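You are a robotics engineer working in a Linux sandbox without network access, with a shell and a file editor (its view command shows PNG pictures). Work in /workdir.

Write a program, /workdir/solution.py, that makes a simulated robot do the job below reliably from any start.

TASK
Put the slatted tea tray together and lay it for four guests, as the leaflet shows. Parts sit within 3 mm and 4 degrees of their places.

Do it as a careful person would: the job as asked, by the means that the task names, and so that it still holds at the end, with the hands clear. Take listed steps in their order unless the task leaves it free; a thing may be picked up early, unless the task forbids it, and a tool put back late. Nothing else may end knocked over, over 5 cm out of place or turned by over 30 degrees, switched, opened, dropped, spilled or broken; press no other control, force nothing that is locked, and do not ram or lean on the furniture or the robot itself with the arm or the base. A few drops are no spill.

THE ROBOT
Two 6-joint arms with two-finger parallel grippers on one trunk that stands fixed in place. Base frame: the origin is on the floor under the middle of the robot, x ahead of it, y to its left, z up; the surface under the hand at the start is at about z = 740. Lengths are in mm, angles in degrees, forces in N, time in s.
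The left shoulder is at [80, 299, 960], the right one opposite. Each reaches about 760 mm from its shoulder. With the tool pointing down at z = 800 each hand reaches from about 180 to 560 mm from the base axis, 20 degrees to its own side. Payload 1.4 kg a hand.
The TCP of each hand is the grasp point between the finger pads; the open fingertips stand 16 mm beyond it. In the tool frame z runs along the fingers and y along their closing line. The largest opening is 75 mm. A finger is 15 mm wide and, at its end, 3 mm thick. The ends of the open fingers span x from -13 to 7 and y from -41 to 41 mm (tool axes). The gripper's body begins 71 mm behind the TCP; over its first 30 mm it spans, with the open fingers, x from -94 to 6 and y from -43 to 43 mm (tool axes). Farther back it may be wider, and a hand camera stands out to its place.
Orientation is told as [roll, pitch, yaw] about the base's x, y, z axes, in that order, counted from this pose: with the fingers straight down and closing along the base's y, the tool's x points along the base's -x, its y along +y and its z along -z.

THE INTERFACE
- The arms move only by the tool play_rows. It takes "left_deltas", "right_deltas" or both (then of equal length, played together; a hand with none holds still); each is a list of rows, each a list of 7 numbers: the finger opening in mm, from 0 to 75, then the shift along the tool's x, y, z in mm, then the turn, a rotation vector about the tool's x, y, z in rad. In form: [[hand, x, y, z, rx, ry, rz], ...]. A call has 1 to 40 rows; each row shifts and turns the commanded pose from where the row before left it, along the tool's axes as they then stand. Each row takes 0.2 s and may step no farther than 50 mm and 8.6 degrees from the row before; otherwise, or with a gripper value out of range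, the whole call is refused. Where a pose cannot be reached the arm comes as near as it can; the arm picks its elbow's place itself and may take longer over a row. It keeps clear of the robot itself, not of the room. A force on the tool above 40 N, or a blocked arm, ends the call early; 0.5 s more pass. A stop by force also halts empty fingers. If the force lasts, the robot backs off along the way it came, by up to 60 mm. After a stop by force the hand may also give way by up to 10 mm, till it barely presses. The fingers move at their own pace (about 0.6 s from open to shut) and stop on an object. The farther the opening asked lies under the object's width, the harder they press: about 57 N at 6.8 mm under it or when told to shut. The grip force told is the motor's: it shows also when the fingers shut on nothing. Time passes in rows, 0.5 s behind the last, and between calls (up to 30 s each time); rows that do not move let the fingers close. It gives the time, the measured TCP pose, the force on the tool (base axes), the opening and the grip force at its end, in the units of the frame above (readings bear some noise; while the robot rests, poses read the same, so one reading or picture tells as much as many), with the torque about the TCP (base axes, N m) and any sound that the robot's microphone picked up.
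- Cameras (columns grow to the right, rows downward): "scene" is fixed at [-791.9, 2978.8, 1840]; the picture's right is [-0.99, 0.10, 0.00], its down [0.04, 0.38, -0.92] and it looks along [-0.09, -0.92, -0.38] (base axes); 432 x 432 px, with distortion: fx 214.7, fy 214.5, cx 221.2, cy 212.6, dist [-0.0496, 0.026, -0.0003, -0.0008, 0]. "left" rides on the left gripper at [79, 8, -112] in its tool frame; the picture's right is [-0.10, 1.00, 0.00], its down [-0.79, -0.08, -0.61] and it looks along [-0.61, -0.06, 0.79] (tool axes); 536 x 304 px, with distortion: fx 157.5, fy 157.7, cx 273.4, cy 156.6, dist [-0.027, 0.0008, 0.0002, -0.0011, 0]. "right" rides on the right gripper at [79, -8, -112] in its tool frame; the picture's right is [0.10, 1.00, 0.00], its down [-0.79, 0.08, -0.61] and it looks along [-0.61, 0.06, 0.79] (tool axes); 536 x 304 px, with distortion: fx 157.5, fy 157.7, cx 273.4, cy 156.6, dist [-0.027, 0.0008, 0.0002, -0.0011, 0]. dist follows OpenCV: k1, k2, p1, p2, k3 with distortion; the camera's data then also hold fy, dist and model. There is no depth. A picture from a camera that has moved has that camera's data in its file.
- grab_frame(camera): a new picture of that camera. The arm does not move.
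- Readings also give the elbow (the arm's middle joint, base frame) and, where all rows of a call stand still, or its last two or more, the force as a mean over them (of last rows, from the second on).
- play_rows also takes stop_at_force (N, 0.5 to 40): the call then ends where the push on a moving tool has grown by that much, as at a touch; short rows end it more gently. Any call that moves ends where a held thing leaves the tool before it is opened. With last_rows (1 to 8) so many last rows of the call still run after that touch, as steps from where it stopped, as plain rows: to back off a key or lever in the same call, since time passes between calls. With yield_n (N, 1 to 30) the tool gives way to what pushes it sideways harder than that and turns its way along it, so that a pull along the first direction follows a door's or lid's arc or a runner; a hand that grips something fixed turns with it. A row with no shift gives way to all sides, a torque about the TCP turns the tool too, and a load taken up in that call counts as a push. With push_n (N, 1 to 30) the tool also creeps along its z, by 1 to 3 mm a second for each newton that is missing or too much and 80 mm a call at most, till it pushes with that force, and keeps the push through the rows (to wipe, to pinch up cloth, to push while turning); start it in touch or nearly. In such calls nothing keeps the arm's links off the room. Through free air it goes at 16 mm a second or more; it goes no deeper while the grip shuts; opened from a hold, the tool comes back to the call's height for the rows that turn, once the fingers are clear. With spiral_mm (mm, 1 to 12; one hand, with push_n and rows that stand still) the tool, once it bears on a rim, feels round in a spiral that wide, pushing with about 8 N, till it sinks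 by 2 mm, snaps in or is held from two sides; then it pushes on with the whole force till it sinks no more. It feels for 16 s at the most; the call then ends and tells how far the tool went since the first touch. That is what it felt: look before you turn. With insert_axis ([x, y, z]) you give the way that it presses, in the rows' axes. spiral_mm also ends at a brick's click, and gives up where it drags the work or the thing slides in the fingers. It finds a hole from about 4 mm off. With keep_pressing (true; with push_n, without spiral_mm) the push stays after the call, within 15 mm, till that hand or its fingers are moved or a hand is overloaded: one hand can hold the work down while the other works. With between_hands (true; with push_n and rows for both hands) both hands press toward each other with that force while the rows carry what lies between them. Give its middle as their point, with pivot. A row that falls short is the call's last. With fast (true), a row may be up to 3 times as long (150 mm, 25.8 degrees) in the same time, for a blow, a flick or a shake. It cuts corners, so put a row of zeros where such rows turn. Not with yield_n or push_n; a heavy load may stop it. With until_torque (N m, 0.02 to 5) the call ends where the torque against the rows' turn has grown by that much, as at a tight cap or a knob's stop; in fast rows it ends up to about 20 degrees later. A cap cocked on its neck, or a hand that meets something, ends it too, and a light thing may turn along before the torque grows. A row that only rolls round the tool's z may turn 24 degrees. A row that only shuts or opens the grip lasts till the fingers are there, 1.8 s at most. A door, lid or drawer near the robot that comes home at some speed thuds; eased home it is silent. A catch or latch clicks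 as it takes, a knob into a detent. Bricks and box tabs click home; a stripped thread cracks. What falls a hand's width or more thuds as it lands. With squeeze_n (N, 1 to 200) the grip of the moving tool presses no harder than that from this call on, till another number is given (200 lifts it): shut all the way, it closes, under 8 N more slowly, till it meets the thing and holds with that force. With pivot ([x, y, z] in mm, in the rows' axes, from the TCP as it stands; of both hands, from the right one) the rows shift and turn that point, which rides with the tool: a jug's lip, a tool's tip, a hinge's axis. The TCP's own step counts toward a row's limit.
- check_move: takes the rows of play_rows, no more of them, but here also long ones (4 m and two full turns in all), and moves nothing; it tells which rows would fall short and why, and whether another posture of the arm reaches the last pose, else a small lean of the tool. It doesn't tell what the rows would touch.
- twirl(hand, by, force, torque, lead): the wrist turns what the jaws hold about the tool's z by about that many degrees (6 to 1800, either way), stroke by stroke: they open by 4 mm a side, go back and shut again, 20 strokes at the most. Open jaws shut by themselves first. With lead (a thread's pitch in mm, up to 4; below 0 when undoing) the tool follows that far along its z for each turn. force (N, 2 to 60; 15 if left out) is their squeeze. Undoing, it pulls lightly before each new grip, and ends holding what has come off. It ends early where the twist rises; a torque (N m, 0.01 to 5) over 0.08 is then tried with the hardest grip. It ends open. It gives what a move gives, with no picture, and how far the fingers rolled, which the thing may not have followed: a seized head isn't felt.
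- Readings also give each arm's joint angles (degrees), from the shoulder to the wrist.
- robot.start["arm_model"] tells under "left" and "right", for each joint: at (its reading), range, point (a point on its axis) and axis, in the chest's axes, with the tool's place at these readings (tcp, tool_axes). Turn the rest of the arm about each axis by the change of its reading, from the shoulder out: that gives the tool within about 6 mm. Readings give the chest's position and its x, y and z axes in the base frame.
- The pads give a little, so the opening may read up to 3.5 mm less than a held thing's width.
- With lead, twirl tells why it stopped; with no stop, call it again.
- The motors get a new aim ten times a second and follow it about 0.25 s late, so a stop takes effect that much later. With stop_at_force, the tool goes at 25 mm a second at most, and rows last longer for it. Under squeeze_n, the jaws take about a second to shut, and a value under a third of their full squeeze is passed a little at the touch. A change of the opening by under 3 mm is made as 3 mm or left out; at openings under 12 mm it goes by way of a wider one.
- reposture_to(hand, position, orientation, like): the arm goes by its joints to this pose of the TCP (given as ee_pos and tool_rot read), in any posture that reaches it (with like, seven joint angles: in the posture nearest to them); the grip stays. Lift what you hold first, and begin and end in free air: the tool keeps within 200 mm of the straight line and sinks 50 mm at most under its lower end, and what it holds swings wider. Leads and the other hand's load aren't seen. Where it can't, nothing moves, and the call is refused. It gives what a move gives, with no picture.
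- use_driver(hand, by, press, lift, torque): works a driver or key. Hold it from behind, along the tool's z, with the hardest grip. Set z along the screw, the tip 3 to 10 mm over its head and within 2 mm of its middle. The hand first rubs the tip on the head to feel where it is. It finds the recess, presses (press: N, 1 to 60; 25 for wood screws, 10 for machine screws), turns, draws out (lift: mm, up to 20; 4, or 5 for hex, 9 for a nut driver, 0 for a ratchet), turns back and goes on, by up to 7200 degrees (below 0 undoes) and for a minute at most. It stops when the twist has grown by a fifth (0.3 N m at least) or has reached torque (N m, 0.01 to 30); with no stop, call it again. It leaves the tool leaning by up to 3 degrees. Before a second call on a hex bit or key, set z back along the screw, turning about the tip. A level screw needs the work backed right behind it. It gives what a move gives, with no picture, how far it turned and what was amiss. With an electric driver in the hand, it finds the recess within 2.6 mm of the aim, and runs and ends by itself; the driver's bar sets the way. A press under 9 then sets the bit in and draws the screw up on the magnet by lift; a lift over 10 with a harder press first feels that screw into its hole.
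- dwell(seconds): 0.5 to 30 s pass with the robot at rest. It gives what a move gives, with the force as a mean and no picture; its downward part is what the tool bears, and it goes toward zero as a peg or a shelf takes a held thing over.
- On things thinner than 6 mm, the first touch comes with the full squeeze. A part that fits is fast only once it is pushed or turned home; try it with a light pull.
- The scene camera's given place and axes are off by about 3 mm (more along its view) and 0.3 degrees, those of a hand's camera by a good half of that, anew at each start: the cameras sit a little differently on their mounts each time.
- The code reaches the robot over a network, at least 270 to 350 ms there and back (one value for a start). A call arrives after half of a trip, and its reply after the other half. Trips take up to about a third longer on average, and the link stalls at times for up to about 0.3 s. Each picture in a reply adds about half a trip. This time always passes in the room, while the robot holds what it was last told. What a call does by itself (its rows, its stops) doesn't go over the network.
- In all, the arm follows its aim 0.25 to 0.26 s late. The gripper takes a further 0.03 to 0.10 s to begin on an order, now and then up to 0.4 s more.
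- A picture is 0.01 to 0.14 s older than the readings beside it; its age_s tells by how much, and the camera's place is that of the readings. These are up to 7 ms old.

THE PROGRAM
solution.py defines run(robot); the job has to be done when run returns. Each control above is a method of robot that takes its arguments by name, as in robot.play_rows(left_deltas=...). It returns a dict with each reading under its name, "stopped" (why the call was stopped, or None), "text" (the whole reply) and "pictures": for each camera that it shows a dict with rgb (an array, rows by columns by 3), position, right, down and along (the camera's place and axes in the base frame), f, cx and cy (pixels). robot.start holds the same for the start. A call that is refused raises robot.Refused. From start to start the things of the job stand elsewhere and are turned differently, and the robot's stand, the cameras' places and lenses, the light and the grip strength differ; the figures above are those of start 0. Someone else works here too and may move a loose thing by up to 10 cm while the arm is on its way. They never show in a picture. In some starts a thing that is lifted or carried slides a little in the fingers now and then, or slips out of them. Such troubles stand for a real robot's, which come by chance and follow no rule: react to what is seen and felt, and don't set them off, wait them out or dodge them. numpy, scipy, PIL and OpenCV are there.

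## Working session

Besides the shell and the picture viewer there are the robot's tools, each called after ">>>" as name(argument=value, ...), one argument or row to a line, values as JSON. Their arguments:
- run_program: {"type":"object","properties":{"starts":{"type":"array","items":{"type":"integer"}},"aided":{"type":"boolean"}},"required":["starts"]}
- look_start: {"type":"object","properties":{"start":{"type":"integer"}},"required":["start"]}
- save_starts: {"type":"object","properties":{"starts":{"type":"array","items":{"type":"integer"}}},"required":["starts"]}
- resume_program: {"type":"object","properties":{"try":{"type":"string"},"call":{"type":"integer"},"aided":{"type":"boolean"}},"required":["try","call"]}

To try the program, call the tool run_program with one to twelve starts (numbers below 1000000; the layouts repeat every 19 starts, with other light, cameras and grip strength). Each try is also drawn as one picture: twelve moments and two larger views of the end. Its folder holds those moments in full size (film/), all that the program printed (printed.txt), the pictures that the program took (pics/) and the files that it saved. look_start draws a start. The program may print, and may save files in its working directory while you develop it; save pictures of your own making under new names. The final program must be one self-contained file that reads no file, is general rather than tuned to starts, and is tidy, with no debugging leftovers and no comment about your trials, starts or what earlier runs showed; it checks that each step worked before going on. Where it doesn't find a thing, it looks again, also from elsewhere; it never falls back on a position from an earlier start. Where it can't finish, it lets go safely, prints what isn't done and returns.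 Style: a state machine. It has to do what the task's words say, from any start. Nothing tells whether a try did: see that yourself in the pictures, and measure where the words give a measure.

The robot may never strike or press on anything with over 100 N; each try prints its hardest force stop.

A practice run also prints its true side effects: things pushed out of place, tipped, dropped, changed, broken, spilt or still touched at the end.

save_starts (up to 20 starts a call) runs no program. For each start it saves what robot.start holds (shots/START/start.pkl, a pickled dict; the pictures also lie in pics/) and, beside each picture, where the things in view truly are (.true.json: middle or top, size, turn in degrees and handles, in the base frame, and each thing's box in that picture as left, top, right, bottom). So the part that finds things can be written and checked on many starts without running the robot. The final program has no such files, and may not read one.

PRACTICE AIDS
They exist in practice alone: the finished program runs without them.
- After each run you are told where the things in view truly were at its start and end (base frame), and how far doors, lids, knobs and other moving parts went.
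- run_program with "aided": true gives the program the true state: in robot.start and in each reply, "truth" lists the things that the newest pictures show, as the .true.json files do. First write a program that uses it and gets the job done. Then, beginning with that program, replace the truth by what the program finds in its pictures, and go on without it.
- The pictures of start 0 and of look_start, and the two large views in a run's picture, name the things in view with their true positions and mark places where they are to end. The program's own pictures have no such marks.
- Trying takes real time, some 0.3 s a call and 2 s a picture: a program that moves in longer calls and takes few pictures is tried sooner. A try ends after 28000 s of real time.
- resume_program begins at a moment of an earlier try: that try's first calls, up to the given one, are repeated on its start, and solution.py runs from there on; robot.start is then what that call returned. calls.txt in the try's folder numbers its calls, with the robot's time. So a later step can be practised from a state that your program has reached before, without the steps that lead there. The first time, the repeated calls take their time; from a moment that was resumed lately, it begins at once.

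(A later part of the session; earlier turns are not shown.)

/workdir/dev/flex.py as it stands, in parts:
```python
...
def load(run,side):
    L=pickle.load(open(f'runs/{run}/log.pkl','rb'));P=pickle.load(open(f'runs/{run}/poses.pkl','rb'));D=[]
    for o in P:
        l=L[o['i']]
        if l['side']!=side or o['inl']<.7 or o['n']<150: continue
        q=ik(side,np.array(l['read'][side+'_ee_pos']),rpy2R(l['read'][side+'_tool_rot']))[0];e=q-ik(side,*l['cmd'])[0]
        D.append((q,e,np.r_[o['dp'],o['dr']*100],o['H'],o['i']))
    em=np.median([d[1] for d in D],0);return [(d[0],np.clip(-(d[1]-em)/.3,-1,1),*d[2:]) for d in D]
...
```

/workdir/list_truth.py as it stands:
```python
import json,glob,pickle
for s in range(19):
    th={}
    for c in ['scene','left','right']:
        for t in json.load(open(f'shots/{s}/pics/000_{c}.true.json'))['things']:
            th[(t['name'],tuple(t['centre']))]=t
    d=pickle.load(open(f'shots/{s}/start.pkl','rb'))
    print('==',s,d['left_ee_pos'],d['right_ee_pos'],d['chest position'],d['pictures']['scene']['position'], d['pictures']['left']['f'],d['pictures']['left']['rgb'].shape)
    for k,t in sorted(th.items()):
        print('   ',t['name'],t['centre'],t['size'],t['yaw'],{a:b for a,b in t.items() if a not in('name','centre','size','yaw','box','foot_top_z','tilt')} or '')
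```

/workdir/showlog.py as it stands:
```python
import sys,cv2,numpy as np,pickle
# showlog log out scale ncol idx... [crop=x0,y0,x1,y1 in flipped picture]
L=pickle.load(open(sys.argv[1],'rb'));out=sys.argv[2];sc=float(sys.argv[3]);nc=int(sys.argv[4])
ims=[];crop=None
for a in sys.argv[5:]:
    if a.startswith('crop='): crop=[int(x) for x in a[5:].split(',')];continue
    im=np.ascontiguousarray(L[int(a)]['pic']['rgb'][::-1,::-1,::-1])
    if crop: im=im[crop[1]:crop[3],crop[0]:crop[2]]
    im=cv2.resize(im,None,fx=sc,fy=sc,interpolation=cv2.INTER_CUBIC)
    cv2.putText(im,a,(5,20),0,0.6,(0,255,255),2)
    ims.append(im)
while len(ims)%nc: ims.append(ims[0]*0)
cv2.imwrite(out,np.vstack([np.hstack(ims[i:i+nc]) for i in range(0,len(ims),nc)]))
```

```bash
cd /workdir && python3 list_truth.py | head -150; cat dev/flex.py; cat dev/poses.py
```

```text
== 0 [274.5, 284.7, 966.2] [315.3, -351.5, 988.1] [0.0, 0.2, 960.1] [-791.9 2978.8 1840. ] 157.5 (304, 536, 3)
    clay teapot [436.0, 734.0, 768.0] [113.0, 57.0, 57.0] -87.0 
    clay teapot lid [361.0, 767.0, 754.0] [42.0, 42.0, 29.0] -117.0 
    drip pan [419.0, 589.0, 752.0] [234.0, 134.0, 25.0] 2.0 
    jasmine [475.0, -690.0, 758.0] [46.0, 46.0, 36.0] -65.0 
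    slat [314.0, 63.0, 746.0] [30.0, 158.0, 12.0] 3.0 
    slat [388.0, 90.0, 746.0] [30.0, 158.0, 12.0] -7.0 
    slat [459.0, 75.0, 746.0] [30.0, 158.0, 12.0] -7.0 
    slat [515.0, 99.0, 746.0] [30.0, 158.0, 12.0] 0.0 
    slat [571.0, 60.0, 746.0] [30.0, 158.0, 12.0] -4.0 
    slat [737.0, 167.0, 746.0] [30.0, 158.0, 12.0] 94.0 
    tasting cup [554.0, 397.0, 756.0] [48.0, 47.0, 32.0] 27.0 
    tasting cup [591.0, 239.0, 756.0] [48.0, 47.0, 32.0] 106.0 
    tasting cup [596.0, 541.0, 756.0] [48.0, 47.0, 32.0] -177.0 
    tea pitcher [465.0, -101.0, 773.0] [57.0, 56.0, 66.0] 40.0 
    tea sieve [374.0, -110.0, 753.0] [58.0, 58.0, 26.0] -77.0 
    tea tray frame [420.0, 350.0, 764.0] [272.0, 176.0, 48.0] -90.0 
== 1 [234.7, 355.5, 965.7] [317.3, -347.3, 964.2] [0.0, -0.1, 960.1] [-2518.9  3751.1  2141.8] 157.5 (304, 536, 3)
    clay teapot [318.0, 859.0, 768.0] [113.0, 57.0, 57.0] -161.0 
    clay teapot lid [448.0, 744.0, 754.0] [42.0, 42.0, 29.0] 41.0 
    drip pan [339.0, 600.0, 752.0] [234.0, 134.0, 25.0] -2.0 
    slat [231.0, 61.0, 746.0] [30.0, 158.0, 12.0] -6.0 
    slat [298.0, 110.0, 746.0] [30.0, 158.0, 12.0] -1.0 
    slat [352.0, 71.0, 746.0] [30.0, 158.0, 12.0] 5.0 
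    slat [413.0, 79.0, 746.0] [30.0, 158.0, 12.0] -2.0 
    slat [464.0, 75.0, 746.0] [30.0, 158.0, 12.0] 0.0 
    slat [522.0, 92.0, 746.0] [30.0, 158.0, 12.0] 175.0 
    tasting cup [487.0, 309.0, 756.0] [48.0, 47.0, 32.0] -19.0 
    tasting cup [497.0, 227.0, 756.0] [48.0, 47.0, 32.0] 38.0 
    tasting cup [505.0, 387.0, 756.0] [48.0, 47.0, 32.0] 121.0 
    tasting cup [515.0, 544.0, 756.0] [48.0, 47.0, 32.0] 67.0 
    tea pitcher [545.0, -111.0, 773.0] [57.0, 56.0, 66.0] -35.0 
    tea sieve [330.0, -109.0, 753.0] [58.0, 58.0, 26.0] 169.0 
    tea tray frame [320.0, 350.0, 764.0] [272.0, 176.0, 48.0] -90.0 
== 2 [277.7, 281.6, 966.2] [311.9, -359.3, 961.7] [0.1, -0.0, 960.2] [-600.8 2376.  2164.9] 157.5 (304, 536, 3)
    clay teapot [462.0, 853.0, 768.0] [113.0, 57.0, 57.0] -55.0 
    clay teapot lid [547.0, 677.0, 754.0] [42.0, 42.0, 29.0] -93.0 
    drip pan [357.0, 591.0, 752.0] [234.0, 134.0, 25.0] 5.0 
    jasmine [425.0, -690.0, 758.0] [46.0, 46.0, 36.0] -65.0 
    slat [243.0, 313.0, 746.0] [30.0, 158.0, 12.0] 3.0 
    slat [292.0, 78.0, 746.0] [30.0, 158.0, 12.0] -15.0 
    slat [402.0, 83.0, 746.0] [30.0, 158.0, 12.0] -6.0 
    slat [462.0, 94.0, 746.0] [30.0, 158.0, 12.0] 1.0 
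    slat [526.0, 107.0, 746.0] [30.0, 158.0, 12.0] -6.0 
    slat [583.0, 84.0, 746.0] [30.0, 158.0, 12.0] 1.0 
    tasting cup [559.0, 412.0, 756.0] [48.0, 47.0, 32.0] -119.0 
    tasting cup [565.0, 609.0, 756.0] [48.0, 47.0, 32.0] -2.0 
    tasting cup [571.0, 290.0, 756.0] [48.0, 47.0, 32.0] 39.0 
    tea pitcher [472.0, -67.0, 773.0] [57.0, 56.0, 66.0] -78.0 
    tea sieve [312.0, -89.0, 753.0] [58.0, 58.0, 26.0] 176.0 
    tea tray frame [370.0, 350.0, 764.0] [272.0, 176.0, 48.0] -90.0 
== 3 [273.3, 4.3, 968.5] [360.9, -284.1, 967.8] [-0.1, -0.0, 960.0] [ 875.  2844.4 2239.3] 157.5 (304, 536, 3)
    clay teapot [802.0, 307.0, 768.0] [113.0, 57.0, 57.0] 14.0 
    clay teapot lid [694.0, 362.0, 754.0] [42.0, 42.0, 29.0] 7.0 
    drip pan [644.0, 195.0, 752.0] [234.0, 134.0, 25.0] -52.0 
    slat [209.0, -121.0, 746.0] [30.0, 158.0, 12.0] -52.0 
    slat [236.0, -198.0, 746.0] [30.0, 158.0, 12.0] -44.0 
    slat [342.0, -176.0, 746.0] [30.0, 158.0, 12.0] -47.0 
    slat [354.0, -240.0, 746.0] [30.0, 158.0, 12.0] -49.0 
    slat [423.0, -276.0, 746.0] [30.0, 158.0, 12.0] -47.0 
    slat [465.0, -411.0, 746.0] [30.0, 158.0, 12.0] 32.0 
    tasting cup [531.0, -193.0, 756.0] [48.0, 47.0, 32.0] -120.0 
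    tasting cup [593.0, -151.0, 756.0] [48.0, 47.0, 32.0] -35.0 
    tasting cup [635.0, -73.0, 756.0] [48.0, 47.0, 32.0] -37.0 
    tasting cup [699.0, 1.0, 756.0] [48.0, 47.0, 32.0] 34.0 
    tea pitcher [413.0, -466.0, 773.0] [57.0, 56.0, 66.0] -47.0 
    tea sieve [253.0, -379.0, 753.0] [58.0, 58.0, 26.0] 44.0 
    tea tray frame [474.0, 21.0, 764.0] [272.0, 176.0, 48.0] -135.0 
== 4 [300.3, 437.1, 1010.6] [270.8, 22.4, 968.2] [0.0, 0.1, 960.1] [-846.7 2473.  2314.1] 157.5 (304, 536, 3)
    clay teapot [509.0, 823.0, 768.0] [113.0, 57.0, 57.0] 29.0 
    clay teapot lid [235.0, 908.0, 754.0] [42.0, 42.0, 29.0] 101.0 
    drip pan [326.0, 629.0, 752.0] [234.0, 134.0, 25.0] 0.0 
    slat [240.0, 166.0, 746.0] [30.0, 158.0, 12.0] 2.0 
    slat [295.0, 149.0, 746.0] [30.0, 158.0, 12.0] 1.0 
    slat [357.0, 135.0, 746.0] [30.0, 158.0, 12.0] -6.0 
    slat [415.0, 149.0, 746.0] [30.0, 158.0, 12.0] 0.0 
    slat [479.0, 146.0, 746.0] [30.0, 158.0, 12.0] 2.0 
    slat [609.0, 63.0, 746.0] [30.0, 158.0, 12.0] 3.0 
    tasting cup [460.0, 365.0, 756.0] [48.0, 47.0, 32.0] -89.0 
    tasting cup [466.0, 481.0, 756.0] [48.0, 47.0, 32.0] -119.0 
    tasting cup [469.0, 283.0, 756.0] [48.0, 47.0, 32.0] -87.0 
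    tasting cup [512.0, 690.0, 756.0] [48.0, 47.0, 32.0] 54.0 
    tea pitcher [478.0, 0.0, 773.0] [57.0, 56.0, 66.0] -39.0 
    tea sieve [365.0, -100.0, 753.0] [58.0, 58.0, 26.0] 68.0 
    tea tray frame [320.0, 400.0, 764.0] [272.0, 176.0, 48.0] -90.0 
== 5 [268.5, 331.3, 966.4] [312.7, -359.9, 965.3] [-0.0, -0.0, 960.1] [-1019.9  2764.7  2326.3] 157.5 (304, 536, 3)
    clay teapot [388.0, 793.0, 768.0] [113.0, 57.0, 57.0] -15.0 
    clay teapot lid [285.0, 768.0, 754.0] [42.0, 42.0, 29.0] -4.0 
    drip pan [382.0, 601.0, 752.0] [234.0, 134.0, 25.0] 0.0 
    slat [260.0, 108.0, 746.0] [30.0, 158.0, 12.0] 15.0 
    slat [344.0, 53.0, 746.0] [30.0, 158.0, 12.0] 169.0 
    slat [408.0, 20.0, 746.0] [30.0, 158.0, 12.0] -179.0 
    slat [471.0, 106.0, 746.0] [30.0, 158.0, 12.0] -1.0 
    slat [525.0, 91.0, 746.0] [30.0, 158.0, 12.0] 1.0 
    slat [615.0, 12.0, 746.0] [30.0, 158.0, 12.0] -25.0 
    tasting cup [535.0, 404.0, 756.0] [48.0, 47.0, 32.0] -154.0 
    tasting cup [537.0, 309.0, 756.0] [48.0, 47.0, 32.0] -78.0 
    tasting cup [596.0, 521.0, 756.0] [48.0, 47.0, 32.0] 88.0 
    tasting cup [600.0, 232.0, 756.0] [48.0, 47.0, 32.0] -113.0 
    tea pitcher [486.0, -49.0, 773.0] [57.0, 56.0, 66.0] 67.0 
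    tea sieve [427.0, -156.0, 753.0] [58.0, 58.0, 26.0] -174.0 
    tea tray frame [370.0, 350.0, 764.0] [272.0, 176.0, 48.0] -90.0 
== 6 [309.0, 289.1, 966.2] [310.3, -372.0, 965.0] [0.1, -0.1, 959.9] [-332.7 2499.7 1572.9] 157.5 (304, 536, 3)
    clay teapot [434.0, 774.0, 768.0] [113.0, 57.0, 57.0] -100.0 
    clay teapot lid [254.0, 714.0, 754.0] [42.0, 42.0, 29.0] -74.0 
    drip pan [395.0, 590.0, 752.0] [234.0, 134.0, 25.0] 0.0 
    slat [277.0, 79.0, 746.0] [30.0, 158.0, 12.0] -3.0 
    slat [341.0, 114.0, 746.0] [30.0, 158.0, 12.0] 1.0 
    slat [401.0, 67.0, 746.0] [30.0, 158.0, 12.0] -6.0 
    slat [476.0, 74.0, 746.0] [30.0, 158.0, 12.0] 1.0 
    slat [525.0, 91.0, 746.0] [30.0, 158.0, 12.0] 1.0 
    slat [646.0, 15.0, 746.0] [30.0, 158.0, 12.0] -72.0 
    tasting cup [521.0, 334.0, 756.0] [48.0, 47.0, 32.0] 154.0 
    tasting cup [573.0, 544.0, 756.0] [48.0, 47.0, 32.0] 125.0 
    tasting cup [594.0, 206.0, 756.0] [48.0, 47.0, 32.0] 125.0 
    tasting cup [600.0, 293.0, 756.0] [48.0, 47.0, 32.0] 84.0 
    tea pitcher [471.0, -95.0, 773.0] [57.0, 56.0, 66.0] -11.0 
    tea sieve [315.0, -127.0, 753.0] [58.0, 58.0, 26.0] 99.0 
    tea tray frame [370.0, 350.0, 764.0] [272.0, 176.0, 48.0] -90.0 
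== 7 [174.8, 528.8, 1022.8] [271.5, -20.5, 968.3] [-0.0, -0.1, 960.0] [-716.8 2778.7 1591.3] 157.5 (304, 536, 3)
    clay teapot [458.0, 823.0, 768.0] [113.0, 57.0, 57.0] 138.0 
    clay teapot lid [295.0, 817.0, 754.0] [42.0, 42.0, 29.0] -4.0 
    drip pan [377.0, 614.0, 752.0] [234.0, 134.0, 25.0] -16.0 
    slat [285.0, 77.0, 746.0] [30.0, 158.0, 12.0] 1.0 
    slat [357.0, 78.0, 746.0] [30.0, 158.0, 12.0] 0.0 
    slat [409.0, 61.0, 746.0] [30.0, 158.0, 12.0] 4.0 
    slat [472.0, 103.0, 746.0] [30.0, 158.0, 12.0] 3.0 
    slat [531.0, 122.0, 746.0] [30.0, 158.0, 12.0] -1.0 
    slat [659.0, 32.0, 746.0] [30.0, 158.0, 12.0] 67.0 
    tasting cup [497.0, 470.0, 756.0] [48.0, 47.0, 32.0] -91.0 
    tasting cup [562.0, 380.0, 756.0] [48.0, 47.0, 32.0] 155.0 
    tasting cup [564.0, 551.0, 756.0] [48.0, 47.0, 32.0] 150.0 
    tea pitcher [476.0, -135.0, 773.0] [57.0, 56.0, 66.0] 58.0 
    tea sieve [323.0, -75.0, 753.0] [58.0, 58.0, 26.0] 21.0 
    tea tray frame [370.0, 350.0, 764.0] [272.0, 176.0, 48.0] -90.0 
== 8 [313.1, 395.5, 1015.4] [315.0, -346.7, 962.6] [0.1, -0.0, 959.6] [-285.7 2433.6 1728.5] 157.5 (304, 536, 3)
    clay teapot [332.0, 766.0, 768.0] [113.0, 57.0, 57.0] -119.0 
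    clay teapot lid [237.0, 779.0, 754.0] [42.0, 42.0, 29.0] -17.0 
    drip pan [329.0, 597.0, 752.0] [234.0, 134.0, 25.0] 1.0 
    slat [231.0, 119.0, 746.0] [30.0, 158.0, 12.0] 0.0 
    slat [283.0, 89.0, 746.0] [30.0, 158.0, 12.0] 5.0 
    slat [364.0, 77.0, 746.0] [30.0, 158.0, 12.0] 0.0 
    slat [427.0, 107.0, 746.0] [30.0, 158.0, 12.0] -1.0 
    slat [475.0, 91.0, 746.0] [30.0, 158.0, 12.0] 1.0 
    slat [547.0, 105.0, 746.0] [30.0, 158.0, 12.0] 6.0 
    tasting cup [480.0, 236.0, 756.0] [48.0, 47.0, 32.0] -92.0 
    tasting cup [484.0, 413.0, 756.0] [48.0, 47.0, 32.0] 126.0 
    tasting cup [529.0, 314.0, 756.0] [48.0, 47.0, 32.0] 58.0 
    tasting cup [545.0, 522.0, 756.0] [48.0, 47.0, 32.0] 87.0 
    tea pitcher [670.0, 72.0, 773.0] [57.0, 56.0, 66.0] -50.0 
from vis0 import *
def jacq(side,q):
    p,R=fk(side,q);J=[]
    for i in range(6):
        p2,R2=fk(side,q+np.eye(6)[i]*1e-3);J.append(np.r_[(p2-p),Rot.from_matrix(R2@R.T).as_rotvec()*100]/1e-3)
    return np.array(J).T,p,R
def torques(side,q):
    def U(q):
        p,R=fk(side,q);a,b=np.radians([q[1],q[1]+q[2]-BEND]);ze=L1*np.cos(a);z5=ze+L2*np.cos(b);W=p-R@TOOL
        return 1.2*ze/2+1.0*(ze+z5)/2+.4*z5+.4*(W[2]-960)+.7*((W+R@[0,0,60])[2]-960)
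    return np.array([-(U(q+np.eye(6)[i]*.01)-U(q))/np.radians(.01) for i in range(6)])*9.81e-3
def feats(side,q,sg,which):
    J,p,R=jacq(side,q);F=[];Z=np.zeros((3,3))
    if 'q' in which: F.append(J)
    if 'r' in which: F.append(np.r_[Z,R*1.745])
    if 't' in which: F.append(np.r_[R,Z])
    if 'g' in which: F.append((J*torques(side,q))[:,1:4]/3)
    if 'b' in which: F.append(J*sg*.3)
    if 's' in which: F.append(J*(q-[0,30,80,50,90,0])/100)
    if 'w' in which: g=R.T@[0,0,-1];F.append(np.c_[np.r_[0,0,0,R[:,0]*g[1]],np.r_[0,0,0,R[:,1]*g[0]]]*1.745)
    return np.hstack(F)
def load(run,side):
    L=pickle.load(open(f'runs/{run}/log.pkl','rb'));P=pickle.load(open(f'runs/{run}/poses.pkl','rb'));D=[]
    for o in P:
        l=L[o['i']]
        if l['side']!=side or o['inl']<.7 or o['n']<150: continue
        q=ik(side,np.array(l['read'][side+'_ee_pos']),rpy2R(l['read'][side+'_tool_rot']))[0];e=q-ik(side,*l['cmd'])[0]
        D.append((q,e,np.r_[o['dp'],o['dr']*100],o['H'],o['i']))
    em=np.median([d[1] for d in D],0);return [(d[0],np.clip(-(d[1]-em)/.3,-1,1),*d[2:]) for d in D]
def fit(side,D,which):
    F=[feats(side,d[0],d[1],which) for d in D];Ws=[np.linalg.inv(np.linalg.inv(d[3])+np.diag([.5,.5,.5,.3,.3,.3])**2) for d in D];w=np.ones(len(D))
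    for k in range(8):
        A=sum(a*f.T@W@f for a,f,W in zip(w,F,Ws))+np.eye(F[0].shape[1])/9;x=np.linalg.solve(A,sum(a*f.T@W@d[2] for a,f,W,d in zip(w,F,Ws,D)))
        r=np.array([d[2]-f@x for f,d in zip(F,D)]);c=np.array([a@W@a for a,W in zip(r,Ws)]);w=1/(1+c/10)
    return x,r,c
if __name__=='__main__':
  for run in sys.argv[1:]:
    for side in SIGN:
        try: D=load(run,side)
        except Exception: continue
        if len(D)<8: continue
        print(run,side,len(D))
        for which in ['q','rt','qrt','qrtg','qrtgb','qrtgs','qrtgw']:
            x,r,c=fit(side,D,which);print('  ',which,np.median(c).round(1),(1.48*np.median(np.abs(r),0))*[1,1,1,.573,.573,.573],x if which in('qrtg',) else '')
from vis0 import *
for run in sys.argv[1:]:
    L=pickle.load(open(f'runs/{run}/log.pkl','rb'));out=[]
    for i,l in enumerate(L):
        if l['tag'] in('grip','self','self2','leaf'): continue
        s=l['side'];v=View(l['pic'],s,l['read'][s+'_grip_width']);p=np.array(l['read'][s+'_ee_pos']);R0_,c0=v.R.copy(),v.c.copy()
        E=scene(l['truth'],v)
        if len(E['P'])<60: continue
        coarse(v,E,p);o=refine(v,l['truth'],p)
        if not o: continue
        D=v.R@R0_.T;dp=v.c+D@(p-c0)-p;sd=np.sqrt(np.diag(np.linalg.inv(o['H'])))
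        out.append(dict(i=i,R=v.R,c=v.c,dp=dp,dr=Rot.from_matrix(D).as_rotvec(),H=o['H'],inl=o['inl'],n=o['n']))
        if run=='005_start17' and i%2==0: print(i,s[0],l['tag'][:8],o['n'],round(o['inl'],2),round(o['rms'],2),dp,np.degrees(out[-1]['dr']),sd.max().round(1),l['read'][s+'_joint angles'])
    pickle.dump(out,open(f'runs/{run}/poses.pkl','wb'))
```

View /workdir/start0/pics/000_scene.png

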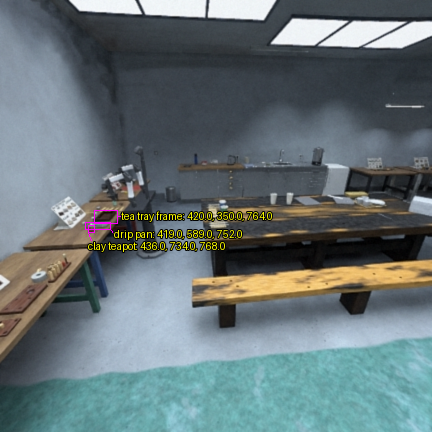

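```bash
cd /workdir && python3 - <<'E'
import pickle
for r in ['004_start12','005_start6','005_start11','005_start17','006_start17']:
    L=pickle.load(open(f'runs/{r}/log.pkl','rb'))
    print(r,' '.join(f"{i}:{l['side'][0]}:{l['tag']}" for i,l in enumerate(L)))
E
cat dev/crops.py; cat show.py
```

```text
004_start12 0:l:a 1:l:a 2:l:leaf 3:l:leaf 4:l:leaf 5:l:leaf 6:l:leaf 7:l:leaf 8:l:leaf 9:l:leaf 10:l:leaf 11:l:leaf 12:l:leaf 13:l:leaf 14:l:leaf 15:l:leaf 16:l:leaf 17:l:leaf 18:l:leaf 19:l:leaf 20:l:leaf 21:l:frame 22:l:frame 23:l:frame 24:l:frame 25:l:frame 26:l:frame 27:l:frame 28:l:frame 29:l:frame 30:l:frame 31:l:frame 32:l:frame 33:l:frame 34:l:frame 35:l:pan 36:l:pan 37:l:pan 38:l:pan 39:l:pan 40:l:pot 41:l:lid 42:l:cup 43:l:pitcher 44:l:sieve 45:l:sieve 46:l:sieve
005_start6 0:l:home 1:r:home 2:l:rand 3:l:rand 4:l:rand 5:l:rand 6:l:rand 7:l:rand 8:l:rand 9:l:rand 10:l:rand 11:l:rand 12:l:rand 13:l:rand 14:l:clay teapot 15:l:clay teapot 16:l:clay teapot 17:l:clay teapot 18:l:clay teapot lid 19:l:clay teapot lid 20:l:clay teapot lid 21:l:clay teapot lid 22:l:clay teapot lid 23:l:clay teapot lid 24:l:clay teapot lid 25:l:clay teapot lid 26:l:clay teapot lid 27:l:clay teapot lid 28:l:tasting cup 29:l:tasting cup 30:l:tasting cup 31:l:tasting cup 32:l:tasting cup 33:l:tasting cup 34:l:tasting cup 35:l:tasting cup 36:l:tasting cup 37:l:tasting cup 38:r:rand 39:r:rand 40:r:rand 41:r:rand 42:r:rand 43:r:rand 44:r:rand 45:r:rand 46:r:rand 47:r:rand 48:r:rand 49:r:rand 50:r:tea pitcher 51:r:tea pitcher 52:r:tea pitcher 53:r:tea pitcher 54:r:tea pitcher 55:r:tea pitcher 56:r:tea pitcher 57:r:tea pitcher 58:r:tea pitcher 59:r:tea pitcher 60:r:tea sieve 61:r:tea sieve 62:r:tea sieve 63:r:tea sieve 64:r:tea sieve 65:r:tea sieve 66:r:tea sieve 67:r:tea sieve 68:r:tea sieve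 69:r:tea sieve 70:r:grip 71:r:grip 72:r:grip 73:r:grip 74:r:grip 75:r:grip 76:r:grip 77:r:grip 78:l:self 79:r:grip 80:l:self 81:r:grip 82:l:self 83:r:grip 84:l:self 85:r:grip 86:l:self 87:r:grip 88:l:self
005_start11 0:l:home 1:r:home 2:l:rand 3:l:rand 4:l:rand 5:l:rand 6:l:rand 7:l:rand 8:l:rand 9:l:rand 10:l:rand 11:l:rand 12:l:rand 13:l:rand 14:l:clay teapot 15:l:clay teapot 16:l:clay teapot 17:l:clay teapot 18:l:clay teapot 19:l:clay teapot 20:l:clay teapot 21:l:clay teapot 22:l:clay teapot 23:l:clay teapot 24:l:clay teapot lid 25:l:clay teapot lid 26:l:clay teapot lid 27:l:clay teapot lid 28:l:clay teapot lid 29:l:clay teapot lid 30:l:clay teapot lid 31:l:clay teapot lid 32:l:clay teapot lid 33:l:clay teapot lid 34:r:rand 35:r:rand 36:r:rand 37:r:rand 38:r:rand 39:r:rand 40:r:rand 41:r:rand 42:r:rand 43:r:rand 44:r:rand 45:r:rand 46:r:tea pitcher 47:r:tea pitcher 48:r:tea pitcher 49:r:tea pitcher 50:r:tea pitcher 51:r:tea pitcher 52:r:tea pitcher 53:r:tea pitcher 54:r:tea pitcher 55:r:tea pitcher 56:r:tea sieve 57:r:tea sieve 58:r:tea sieve 59:r:tea sieve 60:r:tea sieve 61:r:tea sieve 62:r:tea sieve 63:r:tea sieve 64:r:tea sieve 65:r:tea sieve 66:r:tasting cup 67:r:tasting cup 68:r:tasting cup 69:r:tasting cup 70:r:tasting cup 71:r:tasting cup 72:r:tasting cup 73:r:tasting cup 74:r:tasting cup 75:r:tasting cup 76:r:grip 77:r:grip 78:r:grip 79:r:grip 80:r:grip 81:r:grip 82:r:grip 83:r:grip 84:l:self 85:r:grip 86:l:self 87:r:grip 88:l:self 89:r:grip 90:l:self 91:r:grip 92:l:self 93:r:grip 94:l:self
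005_start17 0:l:home 1:r:home 2:l:rand 3:l:rand 4:l:rand 5:l:rand 6:l:rand 7:l:rand 8:l:rand 9:l:rand 10:l:rand 11:l:rand 12:l:rand 13:l:rand 14:l:clay teapot 15:l:clay teapot 16:l:clay teapot 17:l:clay teapot 18:l:clay teapot lid 19:l:clay teapot lid 20:l:clay teapot lid 21:l:clay teapot lid 22:l:clay teapot lid 23:l:clay teapot lid 24:l:clay teapot lid 25:l:clay teapot lid 26:l:clay teapot lid 27:l:clay teapot lid 28:l:tasting cup 29:l:tasting cup 30:l:tasting cup 31:l:tasting cup 32:l:tasting cup 33:l:tasting cup 34:l:tasting cup 35:l:tasting cup 36:l:tasting cup 37:l:tasting cup 38:r:rand 39:r:rand 40:r:rand 41:r:rand 42:r:rand 43:r:rand 44:r:rand 45:r:rand 46:r:rand 47:r:rand 48:r:rand 49:r:rand 50:r:tea pitcher 51:r:tea pitcher 52:r:tea pitcher 53:r:tea pitcher 54:r:tea pitcher 55:r:tea pitcher 56:r:tea pitcher 57:r:tea pitcher 58:r:tea pitcher 59:r:tea pitcher 60:r:tea sieve 61:r:tea sieve 62:r:tea sieve 63:r:tea sieve 64:r:tea sieve 65:r:tea sieve 66:r:tea sieve 67:r:tea sieve 68:r:tea sieve 69:r:tea sieve 70:r:grip 71:r:grip 72:r:grip 73:r:grip 74:r:grip 75:r:grip 76:r:grip 77:r:grip 78:l:self 79:r:grip 80:l:self 81:r:grip 82:l:self 83:r:grip 84:l:self 85:r:grip 86:l:self 87:r:grip 88:l:self
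006_start17 0:r:grip 1:l:self 2:r:grip 3:l:self 4:r:grip 5:l:self 6:r:grip 7:l:self 8:r:grip 9:l:self 10:r:grip 11:l:self 12:r:grip 13:l:self 14:r:grip 15:l:self 16:r:grip 17:l:self 18:l:self2 19:l:self2 20:l:self2 21:l:self2 22:l:self2 23:l:self2 24:l:self2 25:l:self2 26:l:self2 27:r:self2 28:r:self2 29:r:self2 30:r:self2 31:r:self2 32:r:self2 33:r:self2 34:r:self2 35:r:self2 36:r:touch 37:r:touch 38:r:touch 39:r:touch 40:r:touch 41:r:touch
import sys;sys.path.insert(0,'dev')
from kin import *
import cv2
run,name,out=sys.argv[1:4];n=int(sys.argv[4])
L=pickle.load(open(f'runs/{run}/log.pkl','rb'));ims=[]
for i,l in enumerate(L):
    if l['tag']!=name: continue
    p=l['pic'];t=min([t for t in l['truth'] if t['name']==name],key=lambda t:t['centre'][0]);d=np.array(t['centre'])-p['position']
    z=d@p['along'];u=p['cx']+p['f']*d@p['right']/z;v=p['cy']+p['f']*d@p['down']/z
    h=(max(t['size'])*.62+14)*p['f']/z
    s=150/h;im=cv2.warpAffine(p['rgb'][:,:,::-1],np.array([[-s,0,150+s*u],[0,-s,150+s*v]]),(300,300),flags=cv2.INTER_CUBIC)
    cv2.putText(im,str(i),(3,15),0,.5,(0,255,255));ims.append(im)
ims=ims[1:n+1]
while len(ims)<n: ims.append(ims[0]*0)
cv2.imwrite(out,np.hstack(ims))
import sys,cv2,numpy as np,glob
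out=sys.argv[1];sc=float(sys.argv[2]);nc=int(sys.argv[3]);fs=sys.argv[4:]
ims=[]
for f in fs:
    im=cv2.imread(f)
    if 'scene' not in f and 'film' not in f: im=np.ascontiguousarray(im[::-1,::-1])
    im=cv2.resize(im,None,fx=sc,fy=sc,interpolation=cv2.INTER_CUBIC)
    cv2.putText(im,f.split('/')[-1],(5,20),0,0.6,(0,255,255),2)
    ims.append(im)
while len(ims)%nc: ims.append(ims[0]*0)
cv2.imwrite(out,np.vstack([np.hstack(ims[i:i+nc]) for i in range(0,len(ims),nc)]))
```

```bash
cd /workdir && python3 showlog.py runs/005_start17/log.pkl v/a.png 1.5 2 0 1 3 5 40 44 && for n in "clay teapot" "clay teapot lid" "tasting cup" "tea pitcher" "tea sieve"; do python3 dev/crops.py 005_start11 "$n" "v/c_${n// /_}.png" 6; done; python3 - <<'E'
import cv2,numpy as np,glob
cv2.imwrite('/workdir/v/b.png',np.vstack([cv2.imread(f) for f in sorted(glob.glob('/workdir/v/c_*.png')) if cv2.imread(f).shape[1]==1800]))
E
python3 list_truth.py | sed -n '150,400p' | awk '{$1=$1};1' | sed 's/\.0//g; s/\[[0-9]*, [0-9]*, [0-9]*\] \(-\?[0-9]*\)$/\1/' | tr '\n' ';' | sed 's/==/\n==/g; s/clay teapot/pot/g; s/tasting //g; s/tea //g'
```

```text
pitcher [670, 72, 773] -50;sieve [406, -79, 753] 113;tray frame [320, 350, 764] -90;
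== 9 [171, 532.5, 966.2] [312.2, -359.6, 964.7] [0.1, 0.2, 960] [-624.8 2590.3 1608.9] 157.5 (304, 536, 3);pot [535, 779, 768] 47;pot lid [369, 786, 754] 151;drip pan [416, 614, 752] -5;slat [332, 116, 746] -9;slat [394, 86, 746] 1;slat [449, 118, 746] -4;slat [512, 88, 746] 5;slat [571, 105, 746] -2;slat [654, 59, 746] -10;cup [556, 438, 756] -106;cup [590, 350, 756] -89;cup [618, 531, 756] 151;cup [665, 318, 756] -96;pitcher [382, -199, 773] -89;sieve [354, -56, 753] 117;tray frame [420, 350, 764] -90;
== 10 [303.9, 470.5, 990] [271.4, 35.9, 968.1] [0.1, 0.1, 959.9] [ -841.9 -2470.4 1666.6] 157.5 (304, 536, 3);pot [459, 770, 768] 161;pot lid [258, 765, 754] 132;drip pan [309, 593, 752] 0;slat [209, 95, 746] 1;slat [301, 73, 746] -5;slat [365, 78, 746] -178;slat [415, 99, 746] 0;slat [485, 68, 746] -3;slat [635, 34, 746] 47;cup [451, 331, 756] -94;cup [528, 318, 756] 116;cup [529, 421, 756] -55;cup [539, 538, 756] -109;pitcher [271, -118, 773] 70;sieve [396, -80, 753] -72;tray frame [320, 350, 764] -90;
== 11 [270.1, -34.1, 969.2] [157.7, -537.7, 964.7] [-0, 0, 960] [ -940.3 -2343.2 2251.5] 157.5 (304, 536, 3);pot [456, 217, 768] -73;pot lid [298, 162, 754] -74;drip pan [361, -9, 752] 1;slat [233, -534, 746] -1;slat [299, -519, 746] 2;slat [359, -507, 746] -5;slat [414, -531, 746] -1;slat [470, -535, 746] 5;slat [544, -501, 746] -4;cup [473, -281, 756] 136;cup [517, -362, 756] -6;cup [529, -97, 756] 149;pitcher [401, -684, 773] 139;sieve [302, -736, 753] -25;tray frame [320, -250, 764] -90;
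== 12 [157.8, 537.6, 992.1] [272.1, 9.4, 968.5] [-0.2, -0.2, 959.8] [-967.9 3525.4 1812.9] 157.5 (304, 536, 3);pot [407, 774, 768] 155;pot lid [300, 735, 754] -104;drip pan [322, 605, 752] -3;slat [223, 81, 746] -2;slat [289, 61, 746] -5;slat [359, 77, 746] -6;slat [416, 115, 746] -2;slat [475, 91, 746] 1;slat [621, 97, 746] -77;cup [464, 448, 756] -72;cup [475, 298, 756] 150;cup [551, 534, 756] 33;pitcher [342, -135, 773] 150;sieve [599, -5, 753] 88;tray frame [320, 350, 764] -90;
== 13 [274.4, -1.7, 968.5] [318.1, -410.5, 967.2] [-0.1, 0.2, 960.1] [ -40.3 -2348. 1396.3] 157.5 (304, 536, 3);pot [505, 196, 768] -100;pot lid [242, 150, 754] 149;drip pan [328, 12, 752] -3;slat [220, -518, 746] -6;slat [288, -524, 746] -4;slat [348, -491, 746] -2;slat [409, -482, 746] 9;slat [492, -503, 746] -10;slat [602, -597, 746] 5;cup [483, -260, 756] 31;cup [491, -167, 756] -80;cup [505, -373, 756] -15;cup [540, -31, 756] -86;pitcher [392, -652, 773] -101;sieve [343, -745, 753] -56;tray frame [320, -250, 764] -90;
== 14 [314, 447.6, 967.6] [315.7, -347, 965.9] [0.1, -0, 960] [ 2.4 -2328.5 1348.8] 157.5 (304, 536, 3);pot [318, 802, 768] -173;pot lid [579, 779, 754] 101;drip pan [387, 640, 752] 6;slat [262, 65, 746] -1;slat [347, 84, 746] 7;slat [407, 71, 746] 2;slat [457, 74, 746] 1;slat [590, 176, 746] 4;slat [672, 21, 746] 65;cup [510, 200, 756] 7;cup [524, 339, 756] 107;cup [532, 453, 756] -165;cup [570, 564, 756] -4;pitcher [509, -69, 773] -110;sieve [355, -92, 753] -160;tray frame [370, 350, 764] -90;
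== 15 [167.7, 532.9, 994.3] [315.1, -357.5, 992] [0.2, -0.1, 960.1] [-1359.4 4479.6 2252.1] 157.5 (304, 536, 3);pot [376, 779, 768] -42;pot lid [633, 619, 754] 2;drip pan [373, 626, 752] -3;slat [286, 114, 746] 8;slat [352, 89, 746] 0;slat [412, 102, 746] -3;slat [470, 107, 746] 5;slat [526, 82, 746] 3;slat [662, 7, 746] -128;cup [502, 392, 756] -90;cup [578, 384, 756] 115;cup [578, 542, 756] -98;cup [587, 470, 756] 4;pitcher [503, -83, 773] 50;sieve [305, -74, 753] -69;tray frame [370, 350, 764] -90;
== 16 [157.8, 540.3, 999.9] [271.9, 2.8, 968.3] [0, 0.1, 959.9] [-1058.5 3438.2 2164.9] 157.5 (304, 536, 3);pot [359, 851, 768] -50;pot lid [188, 767, 754] -11;drip pan [337, 627, 752] -7;slat [228, 112, 746] -3;slat [294, 61, 746] 2;slat [355, 107, 746] 3;slat [410, 99, 746] -4;slat [471, 72, 746] -1;slat [532, 169, 746] 177;cup [475, 479, 756] -73;cup [526, 314, 756] 112;cup [545, 401, 756] -13;cup [629, 109, 756] 33;pitcher [310, -147, 773] 0;sieve [405, -98, 753] 130;tray frame [320, 350, 764] -90;
== 17 [163.2, 536.9, 1021.1] [315.7, -352.8, 963.7] [-0.1, 0.1, 959.9] [-421.8 2213.2 2327.2] 157.5 (304, 536, 3);pot [436, 765, 768] -37;pot lid [299, 806, 754] -168;drip pan [328, 581, 752] -3;slat [216, 45, 746] 3;slat [289, 88, 746] 178;slat [360, 77, 746] -3;slat [415, 99, 746] 0;slat [470, 87, 746] 5;slat [692, 61, 746] -153;cup [453, 448, 756] -110;cup [470, 284, 756] -88;cup [521, 572, 756] 141;cup [530, 467, 756] 114;pitcher [511, -106, 773] -67;sieve [292, -172, 753] -107;tray frame [320, 350, 764] -90;
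== 18 [179, 530, 1011.8] [310.1, -369.2, 965.7] [0, -0.2, 959.9] [-531.5 2662.8 1347.6] 157.5 (304, 536, 3);pot [432, 872, 768] 176;pot lid [401, 767, 754] 119;drip pan [438, 601, 752] 178;slat [316, 18, 746] 4;slat [387, 71, 746] -2;slat [451, 67, 746] 12;slat [521, 86, 746] -1;slat [601, 156, 746] -2;slat [681, 2, 746] -20;cup [555, 290, 756] 78;cup [571, 397, 756] -86;cup [573, 472, 756] 21;cup [671, 670, 756] -177;pitcher [373, -137, 773] -28;sieve [495, -146, 753] -13;tray frame [420, 350, 764] -90;
```

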